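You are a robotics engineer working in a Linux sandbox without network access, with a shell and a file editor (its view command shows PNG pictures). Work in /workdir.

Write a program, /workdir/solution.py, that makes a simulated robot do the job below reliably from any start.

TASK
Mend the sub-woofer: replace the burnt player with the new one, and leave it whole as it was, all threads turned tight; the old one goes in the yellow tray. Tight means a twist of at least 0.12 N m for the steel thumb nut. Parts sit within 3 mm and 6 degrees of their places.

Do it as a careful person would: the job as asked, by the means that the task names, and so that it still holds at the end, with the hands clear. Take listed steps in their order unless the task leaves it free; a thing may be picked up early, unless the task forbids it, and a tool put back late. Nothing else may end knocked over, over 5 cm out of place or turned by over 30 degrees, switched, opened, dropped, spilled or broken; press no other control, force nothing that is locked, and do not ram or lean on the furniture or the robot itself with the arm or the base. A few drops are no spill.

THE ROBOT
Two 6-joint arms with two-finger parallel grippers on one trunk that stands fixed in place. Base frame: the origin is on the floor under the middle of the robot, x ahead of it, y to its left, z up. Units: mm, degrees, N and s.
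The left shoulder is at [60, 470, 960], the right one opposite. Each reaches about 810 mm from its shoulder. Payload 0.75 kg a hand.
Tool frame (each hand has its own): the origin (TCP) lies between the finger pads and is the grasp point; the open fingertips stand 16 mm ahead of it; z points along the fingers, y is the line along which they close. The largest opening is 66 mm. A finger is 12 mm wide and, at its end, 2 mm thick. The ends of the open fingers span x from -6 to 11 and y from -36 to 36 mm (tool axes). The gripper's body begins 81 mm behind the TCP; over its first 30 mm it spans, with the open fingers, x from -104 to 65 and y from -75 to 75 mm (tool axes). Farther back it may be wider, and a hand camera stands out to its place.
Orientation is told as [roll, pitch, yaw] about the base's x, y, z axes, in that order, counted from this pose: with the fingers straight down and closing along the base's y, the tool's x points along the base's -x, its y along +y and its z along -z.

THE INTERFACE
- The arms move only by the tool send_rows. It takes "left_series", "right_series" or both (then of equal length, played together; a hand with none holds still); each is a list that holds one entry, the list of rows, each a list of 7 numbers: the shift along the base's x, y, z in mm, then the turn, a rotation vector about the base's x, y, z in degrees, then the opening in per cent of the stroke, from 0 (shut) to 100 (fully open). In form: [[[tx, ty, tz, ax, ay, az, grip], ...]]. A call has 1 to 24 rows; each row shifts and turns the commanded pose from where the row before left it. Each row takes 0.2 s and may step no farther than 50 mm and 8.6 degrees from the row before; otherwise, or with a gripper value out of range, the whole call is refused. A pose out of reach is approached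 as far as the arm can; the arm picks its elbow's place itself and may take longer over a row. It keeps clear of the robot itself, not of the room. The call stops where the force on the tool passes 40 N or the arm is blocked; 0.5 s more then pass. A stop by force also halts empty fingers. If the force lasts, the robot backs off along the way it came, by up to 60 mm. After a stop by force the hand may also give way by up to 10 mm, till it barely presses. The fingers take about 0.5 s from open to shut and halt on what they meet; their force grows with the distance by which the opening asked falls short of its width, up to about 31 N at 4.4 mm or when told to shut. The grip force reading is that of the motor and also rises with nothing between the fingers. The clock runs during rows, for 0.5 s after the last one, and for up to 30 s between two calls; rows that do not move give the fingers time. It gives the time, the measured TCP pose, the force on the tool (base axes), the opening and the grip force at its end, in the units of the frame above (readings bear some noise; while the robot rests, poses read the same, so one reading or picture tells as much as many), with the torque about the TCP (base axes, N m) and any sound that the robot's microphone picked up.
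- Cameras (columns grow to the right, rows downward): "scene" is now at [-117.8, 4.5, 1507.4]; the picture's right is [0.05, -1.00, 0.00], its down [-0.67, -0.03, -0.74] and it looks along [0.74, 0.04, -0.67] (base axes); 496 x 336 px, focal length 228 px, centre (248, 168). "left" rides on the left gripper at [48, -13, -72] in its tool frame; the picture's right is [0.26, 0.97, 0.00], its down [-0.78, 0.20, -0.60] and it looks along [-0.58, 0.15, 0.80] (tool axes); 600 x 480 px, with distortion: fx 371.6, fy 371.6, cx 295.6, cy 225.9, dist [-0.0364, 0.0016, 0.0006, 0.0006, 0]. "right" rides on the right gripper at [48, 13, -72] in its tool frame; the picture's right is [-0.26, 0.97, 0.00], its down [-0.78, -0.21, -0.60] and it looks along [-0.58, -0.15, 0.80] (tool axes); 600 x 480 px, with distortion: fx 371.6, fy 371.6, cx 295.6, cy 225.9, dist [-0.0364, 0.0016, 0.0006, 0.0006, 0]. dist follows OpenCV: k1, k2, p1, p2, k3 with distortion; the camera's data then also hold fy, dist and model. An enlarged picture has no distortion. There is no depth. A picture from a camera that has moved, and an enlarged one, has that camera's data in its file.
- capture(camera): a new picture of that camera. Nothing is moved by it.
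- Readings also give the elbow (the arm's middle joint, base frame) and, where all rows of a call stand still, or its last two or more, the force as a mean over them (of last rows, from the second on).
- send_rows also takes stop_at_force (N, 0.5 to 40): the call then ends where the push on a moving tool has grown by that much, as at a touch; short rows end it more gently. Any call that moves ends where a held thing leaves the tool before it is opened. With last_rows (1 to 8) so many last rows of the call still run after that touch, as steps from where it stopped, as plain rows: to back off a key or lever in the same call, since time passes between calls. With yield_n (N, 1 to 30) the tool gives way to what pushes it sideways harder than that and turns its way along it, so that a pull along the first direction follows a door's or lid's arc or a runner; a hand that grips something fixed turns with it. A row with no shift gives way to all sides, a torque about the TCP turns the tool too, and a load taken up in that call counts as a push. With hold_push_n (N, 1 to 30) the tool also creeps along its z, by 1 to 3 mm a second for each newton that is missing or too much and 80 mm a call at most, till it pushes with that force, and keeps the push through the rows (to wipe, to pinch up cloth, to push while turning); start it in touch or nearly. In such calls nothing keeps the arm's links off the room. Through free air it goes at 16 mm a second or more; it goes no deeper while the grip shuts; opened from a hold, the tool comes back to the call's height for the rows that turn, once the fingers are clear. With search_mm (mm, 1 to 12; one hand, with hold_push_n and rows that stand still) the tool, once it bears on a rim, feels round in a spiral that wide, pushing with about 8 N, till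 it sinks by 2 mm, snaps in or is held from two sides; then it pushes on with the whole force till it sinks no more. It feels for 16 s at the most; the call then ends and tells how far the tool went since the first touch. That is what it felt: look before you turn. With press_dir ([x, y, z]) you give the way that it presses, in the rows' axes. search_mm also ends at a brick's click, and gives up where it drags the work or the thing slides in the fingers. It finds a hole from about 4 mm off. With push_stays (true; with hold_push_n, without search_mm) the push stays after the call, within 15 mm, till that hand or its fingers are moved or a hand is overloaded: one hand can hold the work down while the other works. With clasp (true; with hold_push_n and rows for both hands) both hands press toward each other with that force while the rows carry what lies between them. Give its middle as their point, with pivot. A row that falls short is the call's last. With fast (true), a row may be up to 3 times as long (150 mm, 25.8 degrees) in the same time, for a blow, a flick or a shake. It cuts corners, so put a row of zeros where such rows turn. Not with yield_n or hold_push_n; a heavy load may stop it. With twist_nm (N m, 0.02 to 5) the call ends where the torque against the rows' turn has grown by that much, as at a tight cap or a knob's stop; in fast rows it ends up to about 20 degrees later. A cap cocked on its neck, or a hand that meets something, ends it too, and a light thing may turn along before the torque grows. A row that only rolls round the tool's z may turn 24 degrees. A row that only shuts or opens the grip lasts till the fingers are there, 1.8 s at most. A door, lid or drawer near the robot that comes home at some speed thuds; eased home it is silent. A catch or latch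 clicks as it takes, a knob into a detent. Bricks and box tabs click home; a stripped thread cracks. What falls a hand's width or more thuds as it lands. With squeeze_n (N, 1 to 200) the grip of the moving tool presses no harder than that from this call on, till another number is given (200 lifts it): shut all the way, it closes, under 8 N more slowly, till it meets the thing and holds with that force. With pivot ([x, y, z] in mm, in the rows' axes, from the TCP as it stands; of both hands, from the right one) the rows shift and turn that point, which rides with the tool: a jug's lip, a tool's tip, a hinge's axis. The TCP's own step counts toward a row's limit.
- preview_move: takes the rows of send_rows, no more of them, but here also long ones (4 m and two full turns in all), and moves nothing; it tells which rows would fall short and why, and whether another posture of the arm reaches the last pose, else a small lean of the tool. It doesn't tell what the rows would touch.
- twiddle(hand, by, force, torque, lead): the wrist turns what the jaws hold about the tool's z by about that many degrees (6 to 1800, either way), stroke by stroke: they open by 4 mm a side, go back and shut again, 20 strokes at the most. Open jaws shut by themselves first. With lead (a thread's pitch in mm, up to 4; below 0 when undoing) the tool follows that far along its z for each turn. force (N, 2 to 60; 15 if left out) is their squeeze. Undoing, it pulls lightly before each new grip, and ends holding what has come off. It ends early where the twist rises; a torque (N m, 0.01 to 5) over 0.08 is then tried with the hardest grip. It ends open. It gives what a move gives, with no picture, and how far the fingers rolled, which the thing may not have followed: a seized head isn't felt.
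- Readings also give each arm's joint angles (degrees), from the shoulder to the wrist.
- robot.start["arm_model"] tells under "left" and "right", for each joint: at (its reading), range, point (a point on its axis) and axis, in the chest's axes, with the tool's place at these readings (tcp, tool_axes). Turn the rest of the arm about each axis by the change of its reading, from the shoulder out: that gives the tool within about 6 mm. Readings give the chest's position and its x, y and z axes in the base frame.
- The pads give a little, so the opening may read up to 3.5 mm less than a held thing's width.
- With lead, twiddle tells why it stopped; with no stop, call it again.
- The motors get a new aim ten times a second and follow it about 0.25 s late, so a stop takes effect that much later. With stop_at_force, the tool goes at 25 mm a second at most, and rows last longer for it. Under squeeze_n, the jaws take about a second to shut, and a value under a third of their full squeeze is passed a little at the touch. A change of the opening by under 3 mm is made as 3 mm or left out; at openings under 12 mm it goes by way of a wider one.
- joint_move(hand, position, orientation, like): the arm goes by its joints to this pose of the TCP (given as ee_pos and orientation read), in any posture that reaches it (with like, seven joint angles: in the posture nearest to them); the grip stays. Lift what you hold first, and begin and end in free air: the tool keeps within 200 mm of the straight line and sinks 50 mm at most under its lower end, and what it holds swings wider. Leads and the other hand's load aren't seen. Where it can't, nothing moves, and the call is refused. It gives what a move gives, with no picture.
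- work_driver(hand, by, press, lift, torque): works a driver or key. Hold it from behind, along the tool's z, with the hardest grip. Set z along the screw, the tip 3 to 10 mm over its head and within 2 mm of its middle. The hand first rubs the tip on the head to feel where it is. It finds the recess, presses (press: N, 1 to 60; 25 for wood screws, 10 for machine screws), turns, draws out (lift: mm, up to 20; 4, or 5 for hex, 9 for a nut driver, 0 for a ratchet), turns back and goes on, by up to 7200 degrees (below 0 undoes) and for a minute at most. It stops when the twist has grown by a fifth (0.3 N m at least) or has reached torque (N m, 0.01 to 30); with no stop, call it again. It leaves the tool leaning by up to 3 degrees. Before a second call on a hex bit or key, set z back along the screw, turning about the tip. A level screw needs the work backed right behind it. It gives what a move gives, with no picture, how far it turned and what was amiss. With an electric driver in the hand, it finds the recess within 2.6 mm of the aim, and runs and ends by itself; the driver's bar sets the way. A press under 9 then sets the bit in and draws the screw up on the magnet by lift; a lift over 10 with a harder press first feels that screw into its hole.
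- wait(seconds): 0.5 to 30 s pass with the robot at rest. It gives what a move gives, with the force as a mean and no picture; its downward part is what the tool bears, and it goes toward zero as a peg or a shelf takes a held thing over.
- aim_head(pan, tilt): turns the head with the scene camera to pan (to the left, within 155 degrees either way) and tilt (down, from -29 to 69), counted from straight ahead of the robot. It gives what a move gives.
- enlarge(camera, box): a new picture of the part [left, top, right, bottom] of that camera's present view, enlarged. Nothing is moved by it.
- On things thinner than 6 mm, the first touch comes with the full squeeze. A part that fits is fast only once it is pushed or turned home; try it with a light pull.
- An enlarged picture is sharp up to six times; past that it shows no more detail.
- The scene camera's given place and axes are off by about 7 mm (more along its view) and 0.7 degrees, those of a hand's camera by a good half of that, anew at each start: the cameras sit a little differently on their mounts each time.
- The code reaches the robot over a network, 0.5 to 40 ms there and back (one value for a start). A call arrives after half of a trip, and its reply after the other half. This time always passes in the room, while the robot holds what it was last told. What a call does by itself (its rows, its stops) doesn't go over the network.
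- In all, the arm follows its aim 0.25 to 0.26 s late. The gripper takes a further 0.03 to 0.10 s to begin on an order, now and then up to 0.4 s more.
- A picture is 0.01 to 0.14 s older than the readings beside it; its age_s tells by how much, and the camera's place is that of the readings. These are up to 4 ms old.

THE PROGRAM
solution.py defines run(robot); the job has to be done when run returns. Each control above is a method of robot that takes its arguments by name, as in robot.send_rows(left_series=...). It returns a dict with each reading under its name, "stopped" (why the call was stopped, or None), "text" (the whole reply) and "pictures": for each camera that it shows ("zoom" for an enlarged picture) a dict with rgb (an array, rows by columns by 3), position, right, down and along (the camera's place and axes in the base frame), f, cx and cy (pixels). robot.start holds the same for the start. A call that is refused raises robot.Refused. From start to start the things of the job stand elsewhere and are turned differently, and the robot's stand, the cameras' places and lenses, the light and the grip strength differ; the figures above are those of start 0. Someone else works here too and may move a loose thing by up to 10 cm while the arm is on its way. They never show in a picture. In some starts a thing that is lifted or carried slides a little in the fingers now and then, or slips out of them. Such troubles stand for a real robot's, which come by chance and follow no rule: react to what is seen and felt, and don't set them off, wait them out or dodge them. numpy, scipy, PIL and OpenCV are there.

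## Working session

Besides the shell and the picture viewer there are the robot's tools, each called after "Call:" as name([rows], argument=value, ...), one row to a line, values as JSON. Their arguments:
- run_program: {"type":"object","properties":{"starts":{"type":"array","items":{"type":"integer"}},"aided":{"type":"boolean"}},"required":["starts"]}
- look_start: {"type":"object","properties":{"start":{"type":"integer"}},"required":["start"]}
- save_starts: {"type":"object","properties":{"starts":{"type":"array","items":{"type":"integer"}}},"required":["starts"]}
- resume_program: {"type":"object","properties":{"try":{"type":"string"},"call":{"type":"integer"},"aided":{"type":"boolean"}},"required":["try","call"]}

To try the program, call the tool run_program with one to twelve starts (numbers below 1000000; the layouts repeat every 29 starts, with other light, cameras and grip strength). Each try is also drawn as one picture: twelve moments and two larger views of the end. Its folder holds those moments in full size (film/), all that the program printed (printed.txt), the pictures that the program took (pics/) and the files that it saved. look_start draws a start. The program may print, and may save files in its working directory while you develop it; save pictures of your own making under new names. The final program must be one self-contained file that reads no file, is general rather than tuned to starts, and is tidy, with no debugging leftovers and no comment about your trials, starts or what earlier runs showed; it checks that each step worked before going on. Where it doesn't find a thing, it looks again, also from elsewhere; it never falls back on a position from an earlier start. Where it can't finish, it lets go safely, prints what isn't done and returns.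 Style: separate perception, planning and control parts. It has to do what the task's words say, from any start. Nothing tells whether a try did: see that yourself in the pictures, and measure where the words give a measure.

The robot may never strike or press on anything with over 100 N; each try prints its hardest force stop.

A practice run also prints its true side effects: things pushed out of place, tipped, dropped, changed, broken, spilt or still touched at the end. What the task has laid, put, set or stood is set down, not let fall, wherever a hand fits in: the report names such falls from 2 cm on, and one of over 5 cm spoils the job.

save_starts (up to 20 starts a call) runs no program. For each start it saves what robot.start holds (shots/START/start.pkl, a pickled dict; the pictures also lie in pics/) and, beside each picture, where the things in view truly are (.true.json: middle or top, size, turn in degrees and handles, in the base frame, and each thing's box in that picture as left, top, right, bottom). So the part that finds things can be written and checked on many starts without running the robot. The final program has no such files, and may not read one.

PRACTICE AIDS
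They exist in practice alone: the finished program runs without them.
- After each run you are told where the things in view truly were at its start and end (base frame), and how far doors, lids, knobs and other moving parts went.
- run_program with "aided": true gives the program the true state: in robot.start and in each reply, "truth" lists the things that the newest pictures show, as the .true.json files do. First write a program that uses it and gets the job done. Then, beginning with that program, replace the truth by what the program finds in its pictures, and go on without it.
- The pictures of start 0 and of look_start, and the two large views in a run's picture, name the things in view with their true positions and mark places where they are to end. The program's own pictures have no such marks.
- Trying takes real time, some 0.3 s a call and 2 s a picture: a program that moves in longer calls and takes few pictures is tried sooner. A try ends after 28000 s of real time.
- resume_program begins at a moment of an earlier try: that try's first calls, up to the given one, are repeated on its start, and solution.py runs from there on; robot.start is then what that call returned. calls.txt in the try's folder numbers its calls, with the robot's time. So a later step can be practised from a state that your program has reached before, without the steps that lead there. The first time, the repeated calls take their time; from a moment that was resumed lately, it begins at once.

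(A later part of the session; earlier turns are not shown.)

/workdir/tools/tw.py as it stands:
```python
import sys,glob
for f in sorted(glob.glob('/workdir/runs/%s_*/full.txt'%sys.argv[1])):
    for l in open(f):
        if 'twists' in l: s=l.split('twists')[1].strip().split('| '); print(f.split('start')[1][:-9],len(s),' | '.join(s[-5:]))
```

```bash
cd /workdir && wc -l src/* && python3 tools/tw.py 054 | tail -30
```

```text
   108 src/a_geometry.py
   419 src/b_vision.py
   135 src/c_shapes.py
   139 src/d_world.py
   141 src/e_model.py
    50 src/f_ground.py
   325 src/g_plan.py
   284 src/h_hand.py
   268 src/i_eyes.py
   264 src/j_skills.py
   188 src/k_job.py
  2321 total
103 1 -4 -0 -2 1 -0 -0 -3 -2 -3 -0 -3 -3 -1 0 -1 -7 3 -3 -5 -0 -1 -6 -2 -2 0 -0 -0 -3 -2 -3 -0 -3 1 2 1 -1 -0 -2 2 -0 -0 1 -0 4 7 8 7 9 11 12 12 11 11 5 12 12 12 12 8 11 14 12 10 10 14 12 11 9 12 16 8 14 6 16
103 1 4 5 3 2 4 5 4 8 9 4 5 5 4 6 7 6 7 5 5 3 5 4 7 8 4 5 7 8 6 5 11 13 11 27 15 9 9 28 18 7 10 21
103 1 7 22 21 10 4 19 21 9 7 20 22
104 1 1 2 -1 -1 5 3 0 -3 2 -3 5 -1 -2 -1 0 0 -4 -3 1 0 -4 -1 -4 -1 -5 -4 -1 -4 -5 -2 -3 -1 -0 -1 -3 -2 0 3 10 10 11 12 11 9 7 13 12 12 5 12 12 14 12 4 13 12 12 10 10 18 15 10 7 15 16
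104 1 7 4 0 9 3 2 7 6 5 6 1 2 9 4 8 2 4 6 4 7 5 10 7 6 4 5 8 7 5 11 8 14 12 22 19 8 9 27
104 1 24 18 8 14 21 18 8 11 21
105 1 -0 0 2 -4 -0 -1 1 1 -1 -0 -2 -2 -3 -3 -4 2 2 1 -0 -4 -1 -1 1 1 -4 1 -3 -2 -2 1 0 -0 2 -1 -2 -0 1 -0 -2 -1 -1 -1 -1 2 2 9 10 7 9 10 12 13 13 12 7 14 13 12 5 12 15 14 10 11 12 14 12 5 10 15
105 1 3 1 3 4 3 3 -2 2 1 3 4 2 1 1 3 5 2 4 3 2 4 8 7 5 2 6 8 8 9 5 8 24 19 11 10 24 24
105 1 3 20 22 12 10 20 16 18 7 20 20 11 10 18
112 1 1 4 1 -0 1 -4 1 2 -3 -3 -1 -2 0 1 0 -0 -2 -3 2 -2 2 -3 1 2 1 -8 2 -1 -3 4 2 -1 1 -2 1 -4 -2 -1 -1 -1 -5 2 1 1 -3 -2 -0 -0 4 10 7 8 10 11 13 14 12 12 7 14 14 12 11 12 12 15
112 1 -0 6 2 5 1 3 3 2 3 3 5 1 4 2 9 5 9 -1 8 7 6 5 8 3 10 11 2 8 6 12 13 15 18 21 16 6 7 15 18 12 9 13 20
112 1 13 24 12 24 7 18 18 11 9 18 19 10 7 19
117 1 -3 -2 -1 1 -0 3 1 2 -2 -0 -0 -2 -2 -6 -0 -1 -1 2 -1 2 -1 -1 -1 -1 -4 1 -0 -1 -2 -1 -6 4 -2 -4 -1 -2 -3 -1 4 1 -6 -1 -2 -5 -3 -1 -1 -2 -1 -2 -4 -1 2 -2 -0 0 -4 -0 -1 2 -2 3 -2 -3 2 1 3 4 6 8 11 11 11 12 11 12 11 5 13 14 11 9 11 14 12 12 10 14 17
117 1 2 -0 2 5 7 -1 1 3 1 1 2 4 1 6 3 5 -1 4 2 4 -0 5 3 4 5 5 4 5 7 6 2 1 8 6 9 7 10 27 6 15 13 22 13 9 15 23
117 1 22 15 7 18 23 18 3 18 23
87 1 -2 -2 0 -3 -2 -1 -1 -5 -2 2 -1 -2 1 1 -2 -0 2 1 -2 1 -1 3 -0 -3 3 -4 -3 -3 -1 2 -1 0 3 2 5 10 9 9 11 12 13 13 13 4 6 15 14 9 7 12 13 12 12 10 14 13 13 3 12 12 10 7 12 15
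87 1 0 2 -2 5 5 -2 6 1 4 4 6 5 2 3 -2 1 5 6 4 1 8 7 3 7 8 5 7 8 9 10 8 12 13 17 27 6 12 10 22 15 6 13 24
87 1 17 12 8 24 17 11 11 23 20
89 1 -3 -1 -1 -1 -1 -5 -3 -2 -2 1 -2 0 0 2 -1 -6 0 1 1 -1 -1 2 -3 -0 -1 -3 3 -0 -0 -1 1 -1 2 -3 -2 1 1 0 1 4 8 10 10 11 9 11 11 13 14 14 11 26 12 13 12 4 12 15 13 -1 10 13 19 12 4 16
89 1 6 -0 4 -5 0 -1 -3 -4 0 4 -3 2 0 -4 4 2 4 5 9 6 5 1 6 8 5 7 1 10 13 17 19 13 12 7 18 15 16 8 15 16 19
89 1 8 16 19 13 9 16 18 14 8 11 23
93 1 -2 -4 2 0 -3 -1 -0 -3 -6 -4 0 -0 0 -1 0 -1 3 -2 2 -4 -2 -1 -1 -0 -2 -2 0 -0 4 0 -3 -5 -2 -1 -4 -3 0 0 -4 2 -2 -3 -4 1 -1 7 9 10 9 10 11 15 15 13 12 9 13 17 14 9 9 17
93 1 3 -2 3 2 4 4 3 7 5 6 4 3 4 5 6 4 4 1 6 5 3 4 9 6 5 6 6 4 8 8 10 12 13 18 24 16 13 2 23 24 19 5 24
93 1 8 22 20 10 7 25 23 12 12 19 28
94 1 -1 1 -7 -1 -4 0 -5 1 -5 -2 -3 4 -5 -0 0 1 -5 1 1 3 -3 1 2 -1 -5 -5 -2 2 -1 2 -0 0 -4 0 -1 4 -2 5 3 7 8 11 11 12 9 11 15 14 13 12 10 14 15 14 8 12 12 17
94 1 -1 -4 -1 4 -0 -0 1 -0 3 3 3 1 -3 -0 1 1 1 3 8 7 3 3 2 8 6 6 6 3 7 11 11 14 14 26 18 7 8 26
94 1 12 24 15 6 12 22 15 8 8 24
97 1 0 -5 -1 -2 -3 2 -0 -2 -6 -1 -2 1 -3 -2 -1 0 -5 -3 -4 4 -2 2 -1 -0 -1 -1 4 2 -4 -2 0 1 1 -3 -1 -1 -4 1 0 -0 -3 -0 3 3 4 5 7 6 10 11 11 13 14 15 8 12 13 13 13 8 9 17 16 9 9 16
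97 1 -4 -3 3 1 0 2 4 -0 1 1 1 -1 1 2 5 -2 3 3 5 5 3 7 1 7 2 6 8 5 8 11 16 10 8 15 25 23 12 11 26
97 1 8 19 23 11 9 20 21 9 5 18 21
```

```bash
cd /workdir && cat src/g_plan.py src/h_hand.py
```

```text
# ======================================================================================
# Planning
# ======================================================================================

CRUISE = 180.  # the height over the table that fingers and loads keep on their way
LEAST_SLACK, EASY_SLACK = 16., 55.  # an arm that is nearly stretched moves in jerks and misreads forces
STAND_FRONT = 256.  # the x behind which a lowered gripper meets the robot's own stand
LEANS = np.arange(-50, 51, 10)
FIT_FORCE, CABINET_WEIGHT = 25., 17.  # N
NUT_RESTS = [(-70., 3.), (-20., 3.)]  # where the nuts and the clamp frame wait in the open cabinet
FRAME_RESTS = np.array([shift(*PORT, TUBE_TOP) @ spin(angle) for angle in (0, 180)])


class Relief:
    """A map of heights over the table, to tell where hands and parts have room."""

    def __init__(self, bench, but=None, booked=()):
        self.table = bench.table
        self.heights = bench.ground.copy()
        for shape, T in [(thing.shape, thing.pose) for thing in bench.resting(but)] + list(booked):
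            for corners in shape.corners:
                corners, patch = apply(T, corners), np.zeros_like(self.heights)
                cv2.fillConvexPoly(patch, cv2.convexHull(map_cells(corners)), corners[:, 2].max() - self.table)
                np.maximum(self.heights, patch, out=self.heights)
        self._grown = {0: self.heights}

    def top(self, points, margin=0):
        """The greatest height within the margin of each point."""
        if margin not in self._grown:
            self._grown[margin] = cv2.dilate(self.heights, disc(margin))
        cells = map_cells(points)
        return self._grown[margin][cells[..., 1], cells[..., 0]]

    def has_room(self, part, poses, margin, level=0.):
        outline = grid(*[np.linspace(-half, half, int(half / 5) + 2) for half in part.half], [0])
        if not part.period:
            outline, margin = np.zeros((1, 3)), margin + part.half[0]
        heights = self.top(spread_out(poses, outline), margin)
        return (np.abs(heights - level) < 1).all(-1)

    def clears(self, arm, tools, opening, margin):
        """Which of the tool poses leave fingers, gripper and forearm clear of everything."""
        fingers, body = hand_points(opening)
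        wrist = arm.wrist(tools)[:, None]
        forearm = wrist + unit(arm.shoulder - wrist) * np.arange(0, 241, 40)[:, None]
        free = np.ones(len(tools), bool)
        for points, around, above in ((spread_out(tools, fingers), margin / 5, -4),
                                      (spread_out(tools, body), margin, 6), (forearm, 35, 35)):
            free &= (points[..., 2] - self.table - self.top(points, around) > above).all(-1)
        return free


def hand_points(opening):
    """Points on the fingers, and on the rail, the cameras and the wrist behind them (tool frame)."""
    fingers = np.array([(x, side * (opening / 2 + y), TIP - h)
                        for h in (0, 6, 13, 21, 30, 42, 55, 70, 85) for side in (-1, 1)
                        for x, y in ((-2.6 - .36 * h, 0), (7.2 + .2 * h, 0), (7.2 + .2 * h, 2 + .44 * h))])
    return fingers, np.r_[grid((-32, 0, 32), np.linspace(-75, 75, 9), (-81, -105)),
                          grid((-16, 16), np.linspace(-1, 1, 7) * (opening / 2 + 42), [-68]),
                          grid((-104, -85, -66, -48, 48, 65), (-28, 0, 28), (-81, -105, -130)),
                          grid((-36, 36), (-36, 36), (-130, -160, -190, -225))]


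def spread_out(poses, points):
    return np.einsum("nij,pj->npi", poses[:, :3, :3], points, optimize=True) + poses[:, None, :3, 3]


def grasps(part, leans=(0,), slides=(0,), rocks=(0,)):
    """The tool's poses on a part, and how much of a makeshift each is. The tool may lean
    about the closing line, be slid along the part, and be rocked about the part's length."""
    choices, poses = grid(part.closings, leans, slides, rocks), []
    for closing, lean, slide, rock in choices:
        rise = 4 * np.cos(np.radians(lean)) + 5 * abs(np.sin(np.radians(lean)))
        poses.append(shift(*part.hold + (slide, 0, rise)) @ pose(turn((rock, 0, 0))) @ spin(closing)
                     @ pose(FINGERS_DOWN @ turn((0, lean, 0))) @ shift(-1.5, 0, 4 - TIP + np.radians(abs(rock)) * part.width / 2))
    return np.array(poses), np.abs(choices[:, 1:]) @ (1, 1, 2)


def within_reach(arm, tool, spare=8.):
    """The tool's pose, leaned about the fingertips as far as the arm needs to get there."""
    tip = shift(*apply(tool, TIP * UP))
    lean = tip @ pose(turn(.5 * np.cross(arm.outward(tip[:3, 3]), UP))) @ inv(tip)
    for _ in range(140):
        if arm.slack(tool) >= spare:
            break
        tool = lean @ tool
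    return tool


def leaning(arm, place, roll, lean, aside=0.):
    """The turn of a tool at a place: rolled from facing outward, then leaned outward or aside from that."""
    axis = turn(aside * UP) @ np.cross(arm.outward(place), UP)
    return turn(lean * axis) @ turn((arm.bearing(place) + roll) * UP) @ FINGERS_DOWN


def viewpoint(arm, mount, target, distance, roll=0., lean=0.):
    """A tool pose from which the hand's camera has the target in plain view."""
    sight = mount[:3, :3] @ unit((0, -.24, 1))
    for lean in np.arange(lean, 75, 2):
        R = leaning(arm, target, roll, lean)
        tool = pose(R, target - R @ (mount[:3, 3] + distance * sight))
        if arm.slack(tool) > 20:
            break
    return tool


def route(arm, start, goal, height):
    """Tool poses that lead up to the height, across, and down to the goal, a row apart."""
    def describe(tool):
        lean = turn(-arm.bearing(tool[:3, 3]) * UP) @ np.cross(-UP, tool[:3, 2])
        return np.r_[tool[:3, 3], unit(lean) * (180 - tilt(tool)), arm.roll(tool)]

    def build(state):
        return pose(turn(arm.bearing(state[:3]) * UP) @ turn(state[3:6]) @ turn(state[6] * UP) @ FINGERS_DOWN, state[:3])

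    corners = np.array([describe(start)] * 2 + [describe(goal)] * 2)
    corners[1:3, 2] = np.maximum(corners[1:3, 2], height)
    poses = []
    for here, there, pace in zip(corners, corners[1:], (20, 44, 20)):
        change = there - here
        swing = 10 * max(norm(gap(build(here + change * (share + .1)), build(here + change * share))[3:]) for share in (0, .45, .9))
        count = int(np.ceil(max(norm(change[:3]) / pace, swing / 8) - .01))
        poses += [within_reach(arm, build(here + change * (k + 1) / count)) for k in range(count)]
        poses += poses[-1:]
    return poses


class Leg:
    """One pick and place: which arm takes the part, as standing how, by which grasp, to where."""

    def __init__(self, side, stance, grasp, makeshift, target, last):
        self.side, self.stance, self.grasp, self.makeshift = side, stance, grasp, makeshift
        self.target, self.last = target, last


class Planner:
    def __init__(self, bench, arms):
        self.bench, self.arms = bench, arms
        self.sides = list(arms)
        self.worker = None  # the arm that takes the sub-woofer apart
        self.booked = {}  # the parking place of each part
        self.shunned = []  # tool poses at which a grasp has failed

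    def costs(self, part, poses, choice, relief, spare=0.):
        """What it costs to hold a part at each pose, by arm and grasp; infinite where it can't be."""
        holds, makeshift = choice
        tools = np.asarray(poses).reshape(-1, 1, 4, 4) @ holds
        raised = tools.copy()
        raised[..., 2, 3] = np.minimum(tools[..., 2, 3] + 100, relief.table + CRUISE + 2 * TIP)
        alike = [np.abs(tools - tool)[..., :3, :] < (.1, .1, .1, 8) for tool in self.shunned]
        failures = sum(same.all((-1, -2)) + .6 * same[..., 3].all(-1) for same in alike)
        costs = np.full((len(tools), len(self.arms), len(holds)), np.inf)
        for index, arm in enumerate(self.arms.values()):
            roll, slack = np.abs(arm.roll(tools)), arm.slack(shift(z=part.depth + 15) @ tools)
            near = np.linalg.norm((arm.wrist(tools) - arm.shoulder)[..., :2], axis=-1)
            fine = (slack > LEAST_SLACK + spare) & (roll < 135 - spare) & (near > 215 + spare)
            fine &= tools[..., 0, 3] - 80 * tools[..., 0, 2] > STAND_FRONT + spare
            fine &= np.abs(arm.bend(raised) - 65) < 45 - min(spare, 0) / 2
            if fine.any():
                fine[fine] = relief.clears(arm, tools[fine], part.gape, 10 + spare)
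            price = makeshift + (roll / 30) ** 2 + np.maximum(EASY_SLACK - slack, 0) + 50 * failures
            costs[:, index] = np.where(fine, price, np.inf)
        return costs

    def stances(self, part):
        """Turns of a part that don't matter, or that the closing fingers will give it, and their costs."""
        if part.seated:
            return [(np.eye(4), 0)]
        if not part.period:
            return [(spin(angle), 25 * bool(angle) + abs(angle) / 3) for angle in range(-90, 90, 15)]
        if not part.plumb:
            middle = shift(z=part.height * 2 / 3)
            return [(middle @ spin(swing) @ pose(turn((rock, 0, 0))) @ inv(middle), 8 * abs(rock) + 5 * abs(swing))
                    for rock, swing in grid((0, -8, 8, -16, 16, -24, 24), (0, -15, 15))]
        return [(np.eye(4), 0)]

    def booked_relief(self, part):
        return Relief(self.bench, part, [(other.shape, T) for other, T in self.booked.items() if other is not part])

    def free_spots(self, part, headings, margin, pitch=15):
        """The poses on the bare table where a part has room, also from the places booked for others.
        The clamp frame has its rest in the open cabinet as well."""
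        relief = self.booked_relief(part)
        places = grid(np.arange(*MAP_X, pitch), np.arange(*MAP_Y, pitch), [self.bench.table])
        places = places[relief.top(places, margin) == 0]
        poses = np.array([shift(*place) @ spin(angle) for place in places for angle in headings]).reshape(-1, 4, 4)
        poses = poses[relief.has_room(part, poses, margin)]
        if part is self.bench.frame and not self.bench.panel.seated:
            return np.r_[poses, self.bench.woofer.pose @ FRAME_RESTS]
        return poses

    def choice(self, part, relief):
        """The grasps worth weighing for a part; the last is the one by which a hand holds it, if one does."""
        choices = [grasps(part, LEANS)]
        if part.held:
            choices.append(([part.leg.grasp], [part.leg.makeshift]))
        elif part is self.bench.frame and not part.seated:
            more = grasps(part, LEANS, (0, -12, 12, -24, 24, -36, 36), (0, -8, 8, -16, 16))
            best = self.eased_costs(part, [part.pose], more, relief).min((0, 1)).argsort()[:12]
            choices.append([column[best] for column in more])
        return [np.concatenate(column) for column in zip(*choices)]

    def eased_costs(self, *question):
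        return np.minimum(self.costs(*question), self.costs(*question, -6) + 60)

    def leg(self, part, goals, prices=0.):
        """The first leg of the cheapest way to one of the goals, if need be by way of the table."""
        relief, goals = Relief(self.bench, part), np.reshape(goals, (-1, 4, 4))
        holds, makeshift = choice = self.choice(part, relief)
        turns, turn_costs = map(np.array, zip(*self.stances(part)))
        take, direct = (self.eased_costs(part, poses, choice, relief) + np.reshape(extra, (-1, 1, 1))
                        for poses, extra in ((part.pose @ turns, turn_costs), (goals, prices)))
        if part.plumb:
            take[..., (makeshift > 0) & part.seated] = np.inf
            direct[..., (makeshift > 0) & any(norm(self.bench.off_seat(part, goal)[:3]) < 10 for goal in goals[:1])] = np.inf
        if part.held:
            take[:] = np.inf
            take[0, self.sides.index(part.leg.side), -1] = 0
        put, targets = direct, goals
        for bearable, margin, spare, pitch in ((120, 25, 8, 25), (500, 13, 0, 15)):
            if len(goals) and (take.min(0) + put.min(0)).min() > bearable:
                spots = self.free_spots(part, range(0, 360, 20 if part.period else 45), margin, pitch)
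                stop, targets = self.costs(part, spots, choice, relief, spare), np.r_[goals, spots]
                for _ in range(2):
                    put = np.r_[direct, stop + (stop + put.min(0)).min((1, 2), keepdims=True) + 80]
        total = take.min(0) + put.min(0, initial=np.inf)
        if not np.isfinite(total.min()):
            raise NoRoom(f"no way was found to move the {part.name}")
        arm, grasp = np.unravel_index(total.argmin(), total.shape)
        stance, target = take[:, arm, grasp].argmin(), put[:, arm, grasp].argmin()
        return Leg(self.sides[arm], turns[stance], holds[grasp], makeshift[grasp], targets[target], target < len(goals))

    def deepened(self, arm, part, hold):
        """A grasp that goes past the underside of the thin clamp frame, as far as there is room."""
        if part is not self.bench.frame:
            return hold
        holds = np.array([hold @ shift(z=depth) for depth in (4.5, 2, 0)])
        free = Relief(self.bench, part).clears(arm, shift(z=-3) @ part.pose @ holds[:-1], part.gape, 4)
        return holds[np.argmax([*free, True])]

    def book(self, part, cramped=True):
        """Books a place on the table for a seated part, near its seat and well clear of other things."""
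        relief = self.booked_relief(part)
        seat = self.bench.woofer.pose @ part.seat
        tools = shift(z=part.depth + 15) @ seat @ grasps(part)[0]
        usable = np.array([(arm.slack(tools) > LEAST_SLACK) & (abs(arm.roll(tools)) < 125) & (side == self.worker)
                           for side, arm in self.arms.items()])
        for margin, spare, pitch in ((26, 12, 15), (20, 8, 15), (13, 2, 10), (10, -2, 7.5))[:4 if cramped else 2]:
            spots = self.free_spots(part, heading(seat) + np.arange(-120, 121, 2 * pitch), margin, pitch)
            if part is self.bench.panel and margin >= 20:  # no leaning hand could fetch it if it were pushed away
                spots = spots[self.arms[self.worker].slack(spots @ grasps(part)[0][0]) > 120]
            costs = np.where(usable, self.costs(part, spots, grasps(part), relief, spare), np.inf).min((1, 2))
            costs += [norm(gap(spot, seat)) / 5 + max(STAND_FRONT + 80 - apply(spot, part.hold)[0], 0) / 2 for spot in spots]
            if np.isfinite(costs).any():
                self.booked[part] = spots[costs.argmin()]
                return self.booked[part]
        raise NoRoom(f"there is no room on the table for the {part.name}")

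    def slide_is_free(self, goals, margin):
        woofer, relief = self.bench.woofer, Relief(self.bench, self.bench.woofer)
        free = relief.has_room(woofer, goals, margin)
        for share in (.3, .6):
            free &= relief.has_room(woofer, share * goals + (1 - share) * woofer.pose, 0)
        return free

    def working_place(self, wanted):
        """The nearest place for the sub-woofer where the arm with more room reaches every part
< truncated lines 268-320 >
...shift(z=2) @ tools, 0, 10)
        if not fine.any():
            raise Mishap("the other hand can't hold the sub-woofer down")
        return tools[np.where(fine, costs + np.maximum(40 - room, 0), np.inf).argmin()]


# ======================================================================================
# Control: one hand
# ======================================================================================

STILL = np.zeros(6)


class Hand:
    """The joints are soft and sticky. The tool stops at a repeatable place only if it comes down
    to it the same way each time, and it follows small shifts much better than small turns."""
    STROKE = 66.
    STIFFNESS = np.array([43, 265, 227, 78, 37, 10.])  # of the joints, in N m for a radian
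    SAG, DRAG = 5., 12.  # the loads, in N, by which the tool hangs under its aim at rest, and going up
    ROLL_FRICTION = .04  # N m

    def __init__(self, robot, side, calibration):
        self.robot, self.side, self.calibration = robot, side, calibration
        self.arm = calibration.arms[side]
        self.note(robot.start)
        self.told_mount = inv(self.arm.tool) @ View(robot.start["pictures"][side]).read
        calibration.mounts[side] = self.told_mount
        self.grip, self.load, self.sounds = 100., None, ""
        self.aim = moved(self.read, self.SAG * self.give())  # the pose that the rows have commanded
        self.free_lag = STILL  # how the aim differed from the tool when that last came down in free air
        self.slanted = 0.  # the strain that the aim is set aside for

    # ---- readings

    def note(self, reply):
        angles = reply[self.side + "_orientation"]
        self.read = pose(Rotation.from_euler("xyz", angles, degrees=True).as_matrix() @ FINGERS_DOWN,
                         reply[self.side + "_ee_pos"])
        self.joints = np.array(reply[self.side + "_joint angles"], float)[Kinematics.MOVING]
        self.opening = float(reply[self.side + "_grip_width"])
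        self.force = np.array(reply.get(self.side + "_mean force", reply[self.side + "_force"]), float)
        self.twist = -self.read[:3, 2] @ reply[self.side + "_torque"] - self.ROLL_FRICTION  # against a clockwise turn

    @property
    def pose(self):
        return self.calibration.tool(self.side, self.read, self.joints)

    @property
    def strain(self):
        """How far the aim pulls upward on the tool, in mm."""
        return self.aim[2, 3] - self.read[2, 3] - self.free_lag[2]

    def give(self):
        """How the aim has to leave the tool for each newton of a plumb pull."""
        J = self.arm.jacobian(self.joints)
        return J @ np.degrees(np.degrees(J[2]) / 1000 / self.STIFFNESS)

    def miss(self, goal):
        """The way from the fingertips, or from the foot of their load, to where they are at the goal."""
        point = self.load.local[:3, 3] if self.load else TIP * UP
        return apply(goal, point) - apply(self.pose, point)

    def reading_for(self, goal):
        """What the tool will read when it truly is at the goal."""
        joints = self.joints.copy()
        for waypoint in route(self.arm, self.read, goal, 0)[3::4]:
            joints = self.arm.solve(waypoint, joints)
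        read = goal
        for _ in range(3):
            joints = self.arm.solve(within_reach(self.arm, read), joints)
            read = read @ inv(self.calibration.tool(self.side, read, joints)) @ goal
        return within_reach(self.arm, read)

    # ---- moves through free air

    def send(self, steps, grips=None):
        grips = [self.grip] * len(steps) if grips is None else grips
        rows = [[float(value) for value in step] + [float(grip)] for step, grip in zip(steps, grips)]
        self.grip = grips[-1]
        for first in range(0, len(rows), 24):
            try:
                reply = self.robot.send_rows(**{self.side + "_series": [rows[first:first + 24]]})
            except self.robot.Refused as refusal:
                raise Mishap(f"a move was refused: {refusal}") from refusal
            self.note(reply)
            self.sounds += " ".join(line for line in reply["text"].splitlines() if line.startswith("heard"))
            short = re.search(r"row (\d+).*short by", reply["text"])
            for step in steps[first:first + (int(short[1]) - 1 if short else 24)]:
                self.aim = moved(self.aim, step)
            if reply["stopped"]:
                self.aim, self.free_lag, self.slanted = pose(self.aim[:3, :3], self.read[:3, 3]), STILL, 0.
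                if norm(gap(self.aim, self.read)) > 3:
                    self.aim = self.read
            if self.load and self.opening < self.load.width - 8:
                part, self.load = self.load, None
                part.place(part.pose)
                raise Lost(part)
            if reply["stopped"] or short:
                raise Mishap(reply["stopped"] or "a move fell short")

    def follow(self, aims, pause=1):
        aims = [self.aim] + aims
        self.send([step for here, there in zip(aims, aims[1:]) for step in split(gap(there, here), 48)] + [STILL] * pause)

    def run_up(self, aim):
        """The pose over an aim from which every joint takes up its play on the way down."""
        outward = self.arm.outward(aim[:3, 3])
        return within_reach(self.arm, shift(*(25 * UP - 2 * outward + 3 * np.cross(UP, outward))) @ aim, 2)

    def come_down(self, way, aim):
        self.follow(way + [moved(aim, gap(way[-1], aim) * share) for share in (1, .6, .25, 0)], 2)
        self.free_lag, self.slanted = gap(self.aim, self.read), 0.

    def travel(self, goal):
        """Goes to a pose by way of a height at which hand and load pass over everything."""
        hanging = TIP
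        if self.load:
            hanging = max(TIP, self.pose[2, 3] - apply(self.load.pose, np.concatenate(self.load.shape.corners))[:, 2].min())
        height = self.calibration.box()[2, 3] + CRUISE + hanging + self.read[2, 3] - self.pose[2, 3] + 10
        change = gap(goal, self.pose)
        if norm(change[:2]) < 8 and norm(change[3:]) < 8:
            height = 0
        aim = self.reading_for(goal)
        self.come_down(route(self.arm, self.aim, self.run_up(aim), height), aim)

    def settle(self, goal, across=.5, along=1.5):
        """Comes down to a nearby goal again and again, with a better aim each time, till it is there.
        The landings scatter, so it gets less choosy as it goes on."""
        wanted = self.reading_for(goal)
        for attempt in range(11):
            miss, twist, leeway = self.miss(goal), gap(wanted, self.read)[3:], .12 * attempt
            askew = attempt < 3 and (norm(twist[:2]) > 1.2 or abs(twist[2]) > .7)
            if attempt and self.force[2] > 7:
                if miss[2] < -3.5:
                    raise Mishap(f"something is in the way of the {self.side} hand")
                goal = shift(z=-miss[2]) @ goal
                miss[2] = (self.force[2] - 5) / 3
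            if attempt and not askew and norm(miss[:2]) < across + leeway and abs(miss[2]) < along + leeway:
                return
            aim = moved(self.aim, gap(wanted, self.read)) if askew else shift(*miss * max(1 - attempt / 6, .4)) @ self.aim
            aim = within_reach(self.arm, aim, 3)
            top = self.run_up(aim)
            self.come_down([moved(self.aim, gap(top, self.aim) / 2), top], aim)
        for _ in range(8):
            if abs(self.miss(goal)[2]) > along + 1:
                self.inch(np.clip(self.miss(goal)[2], -3, 4), goal)

    def glide(self, goal):
        """Goes straight to a nearby place without turning."""
        start = apply(self.pose, TIP * UP)
        for point in np.linspace(start, start + self.miss(goal), int(norm(self.miss(goal)) / 25) + 2)[1:]:
            self.send(split(np.r_[point - apply(self.pose, TIP * UP), 0, 0, 0], 10) + [STILL])

    def rise(self, height):
        strain = self.DRAG * self.give()[2]
        start = moved(self.aim, self.slant(strain) + np.r_[0, 0, max(strain - self.strain, 0), 0, 0, 0])
        self.follow([within_reach(self.arm, shift(z=z) @ start, 3) for z in np.linspace(0, height, int(height / 8) + 2)])

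    def withdraw(self):
        """Lets go of what it isn't carrying, and rises clear of the work."""
        if not self.load and not self.grip:
            self.ease()
            self.set_grip(self.opening + 10)
        depth = self.calibration.box()[2, 3] + CRUISE + TIP - self.pose[2, 3]
        if depth > 0:
            self.rise(min(depth, 45))
        self.restate_aim()

    def restate_aim(self):
        """Rows only tell changes, and a stop leaves the commanded pose in doubt; this makes it known."""
        angles = Rotation.from_matrix(self.aim[:3, :3] @ FINGERS_DOWN).as_euler("xyz", degrees=True)
        with suppress(self.robot.Refused):
            self.note(self.robot.joint_move(hand=self.side, position=self.aim[:3, 3].tolist(), orientation=angles.tolist(),
                                            like=np.insert(self.joints, 2, 0).tolist()))

    def retire(self):
        """Goes out of the way of the other arm and of the scene camera."""
        side = np.sign(self.arm.shoulder[1])
        goal = pose(FINGERS_DOWN, self.arm.shoulder + (190, -40 * side, 130))
        if norm(gap(goal, self.pose)[:3]) > 40:
            self.travel(goal)

    # ---- moves in touch

        self.send([STILL], [float(np.clip(100 * opening / self.STROKE, 0, 100))])

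    def slant(self, strain):
        """The step aside that makes a plumb force of a strain."""
        give, change, self.slanted = self.give(), strain - self.slanted, strain
        return change * give / give[2] * (1, 1, 0, 1, 1, 1)

    def ease(self, lift=SAG):
        """Takes back what the hand presses or pulls with. With no lift, it just stays in touch."""
        self.slanted = lift * self.give()[2]
        self.send(split(self.free_lag + lift * self.give() - gap(self.aim, self.read), 8) + [STILL])

    def inch(self, height, toward=None):
        """A short step up or down, steered toward the plumb line through a pose unless that strains the elbow."""
        aside = np.zeros(2) if toward is None else np.clip(.6 * self.miss(toward)[:2], -1, 1)
        outward = self.arm.outward(self.read[:3, 3])[:2]
        push = self.force[:2] @ outward
        if abs(push) > 14:
            aside += outward * (push / 40 - aside @ outward)
        strain = self.strain + height / 2 if abs(self.strain) > 3 or height > 0 else 0
        self.send([np.r_[aside, height, 0, 0, 0] + self.slant(strain), STILL])

    def sink(self, goal, steer_above=0.):
        """Goes down over the goal till it bears lightly, or is 8 mm under it; gives the height left."""
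        drag, self.sounds = np.clip(self.force[2], 2, 6), ""
        for _ in range(30):
            height = -self.miss(goal)[2]
            if self.force[2] > drag + 4 or self.strain < -8 or height < -8:
                break
            self.inch(-4 if height > 6 else -2.5, goal if height > steer_above and self.strain > -3 else None)
        return -self.miss(goal)[2]

    def press(self, force):
        """Presses down with up to that force; tells whether something has snapped home."""
        while self.force[2] < force and norm(self.force) < 35 and self.strain > -60 and "snap" not in self.sounds:
            self.inch(-3 if self.force[2] < 24 else -1.5)
        return "snap" in self.sounds

    def pull(self, height, force, yielding=2.5):
        """Draws straight up with up to that force; tells whether the thing has come free by that height.
        It eases off where more than the thing's own weight has come along by `yielding` mm."""
        start, self.sounds = self.pose, ""
        self.ease()
        while self.force[2] > -force and self.strain < 75:
            self.inch(3, start)
            risen = -self.miss(start)[2]
            if self.force[2] < -11 and "pop" not in self.sounds:
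                if risen > yielding:
                    break
            elif risen >= height:
                return True
        self.ease()
        return "pop" in self.sounds

    def bear_down(self, force):
        """Presses on what the fingertips touch with about that force, or as hard as the arm gets to."""
        with suppress(Mishap):
            for _ in range(10):
                if self.force[2] < force - 2:
                    self.send(split(-min(force - self.force[2], 7) * self.give(), 8) + [STILL] * 2)

    def drag(self, goal):
        """Takes what it grips along over the table. Across the arm, the aim has to run far ahead for that."""
        way = unit(self.miss(goal) * (1, 1, 0))
        for _ in range(60):
            miss, across = self.miss(goal) * (1, 1, 0), np.cross(UP, self.arm.outward(self.read[:3, 3]))
            if miss @ way < 3:
                return
            if norm(self.force[:2]) > 28 or norm(gap(self.aim, self.read)[:2]) > 70:
                break
            step = .4 * (miss - way * (miss @ way)) + way * min(miss @ way, 6)
            step += across * (step @ across) + UP * np.clip((self.SAG + 1) * self.give()[2] - self.strain, -5, 5)
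            self.send(split(np.r_[step, gap(goal, self.pose)[3:] * (.3, .3, .6)], 5))
        raise Mishap("what the hand drags is stuck")

    def stroke(self, angle, end, count=1, shares=(.5, .5, 0)):
        """Opens, rolls back by the angle, grips and turns by these shares of it toward the pose `end`.
        Angles run anticlockwise from above. Along the closing line the aim follows the force, not the eye."""
        miss, askew, closing = self.miss(end), gap(end, self.pose)[3:], self.pose[:3, 1]
        outward, push = self.arm.outward(self.read[:3, 3]), self.force * (1, 1, 0) * min(1, 8 / norm(self.force + 1e-6))
        push -= outward * (push @ outward) * (1 - np.sqrt(np.clip(self.arm.slack(self.read) / 150, 0, 1)))
        miss = .5 * (miss - closing * (miss @ closing)) + .07 * push
        fix = np.r_[np.clip(miss, -4, 4), np.clip(.5 * askew, -3, 3) * (norm(askew) > 1.5)]
        roll = np.r_[0, 0, 0, -moved(self.aim, fix)[:3, 2] * angle]
        steps = [share * roll for share in (0, 0, -.5, -.5, 0, *shares)] * count
        steps[1] = fix
        self.send(steps, ([100 * 28 / self.STROKE] * 4 + [0.] * (1 + len(shares))) * count)

    def wind(self, angle, notable):
        """Rolls clockwise by a small angle; gives the twist that the gripped thing then takes.
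        A notable twist is the mean of several readings."""
        self.send([np.r_[0, 0, 0, self.aim[:3, 2] * angle]])
        twists = [self.twist]
        while len(twists) < 6 and np.mean(twists) > notable - .03 / len(twists):
            self.send([STILL])
            twists.append(self.twist)
        return np.mean(twists)


def split(six, pace):
    """A move as rows of at most that many mm, and of a turn that a row allows."""
    count = int(max(1, np.ceil(norm(six[:3]) / pace), np.ceil(norm(six[3:]) / 8.4)))
    return [six / count] * count
```

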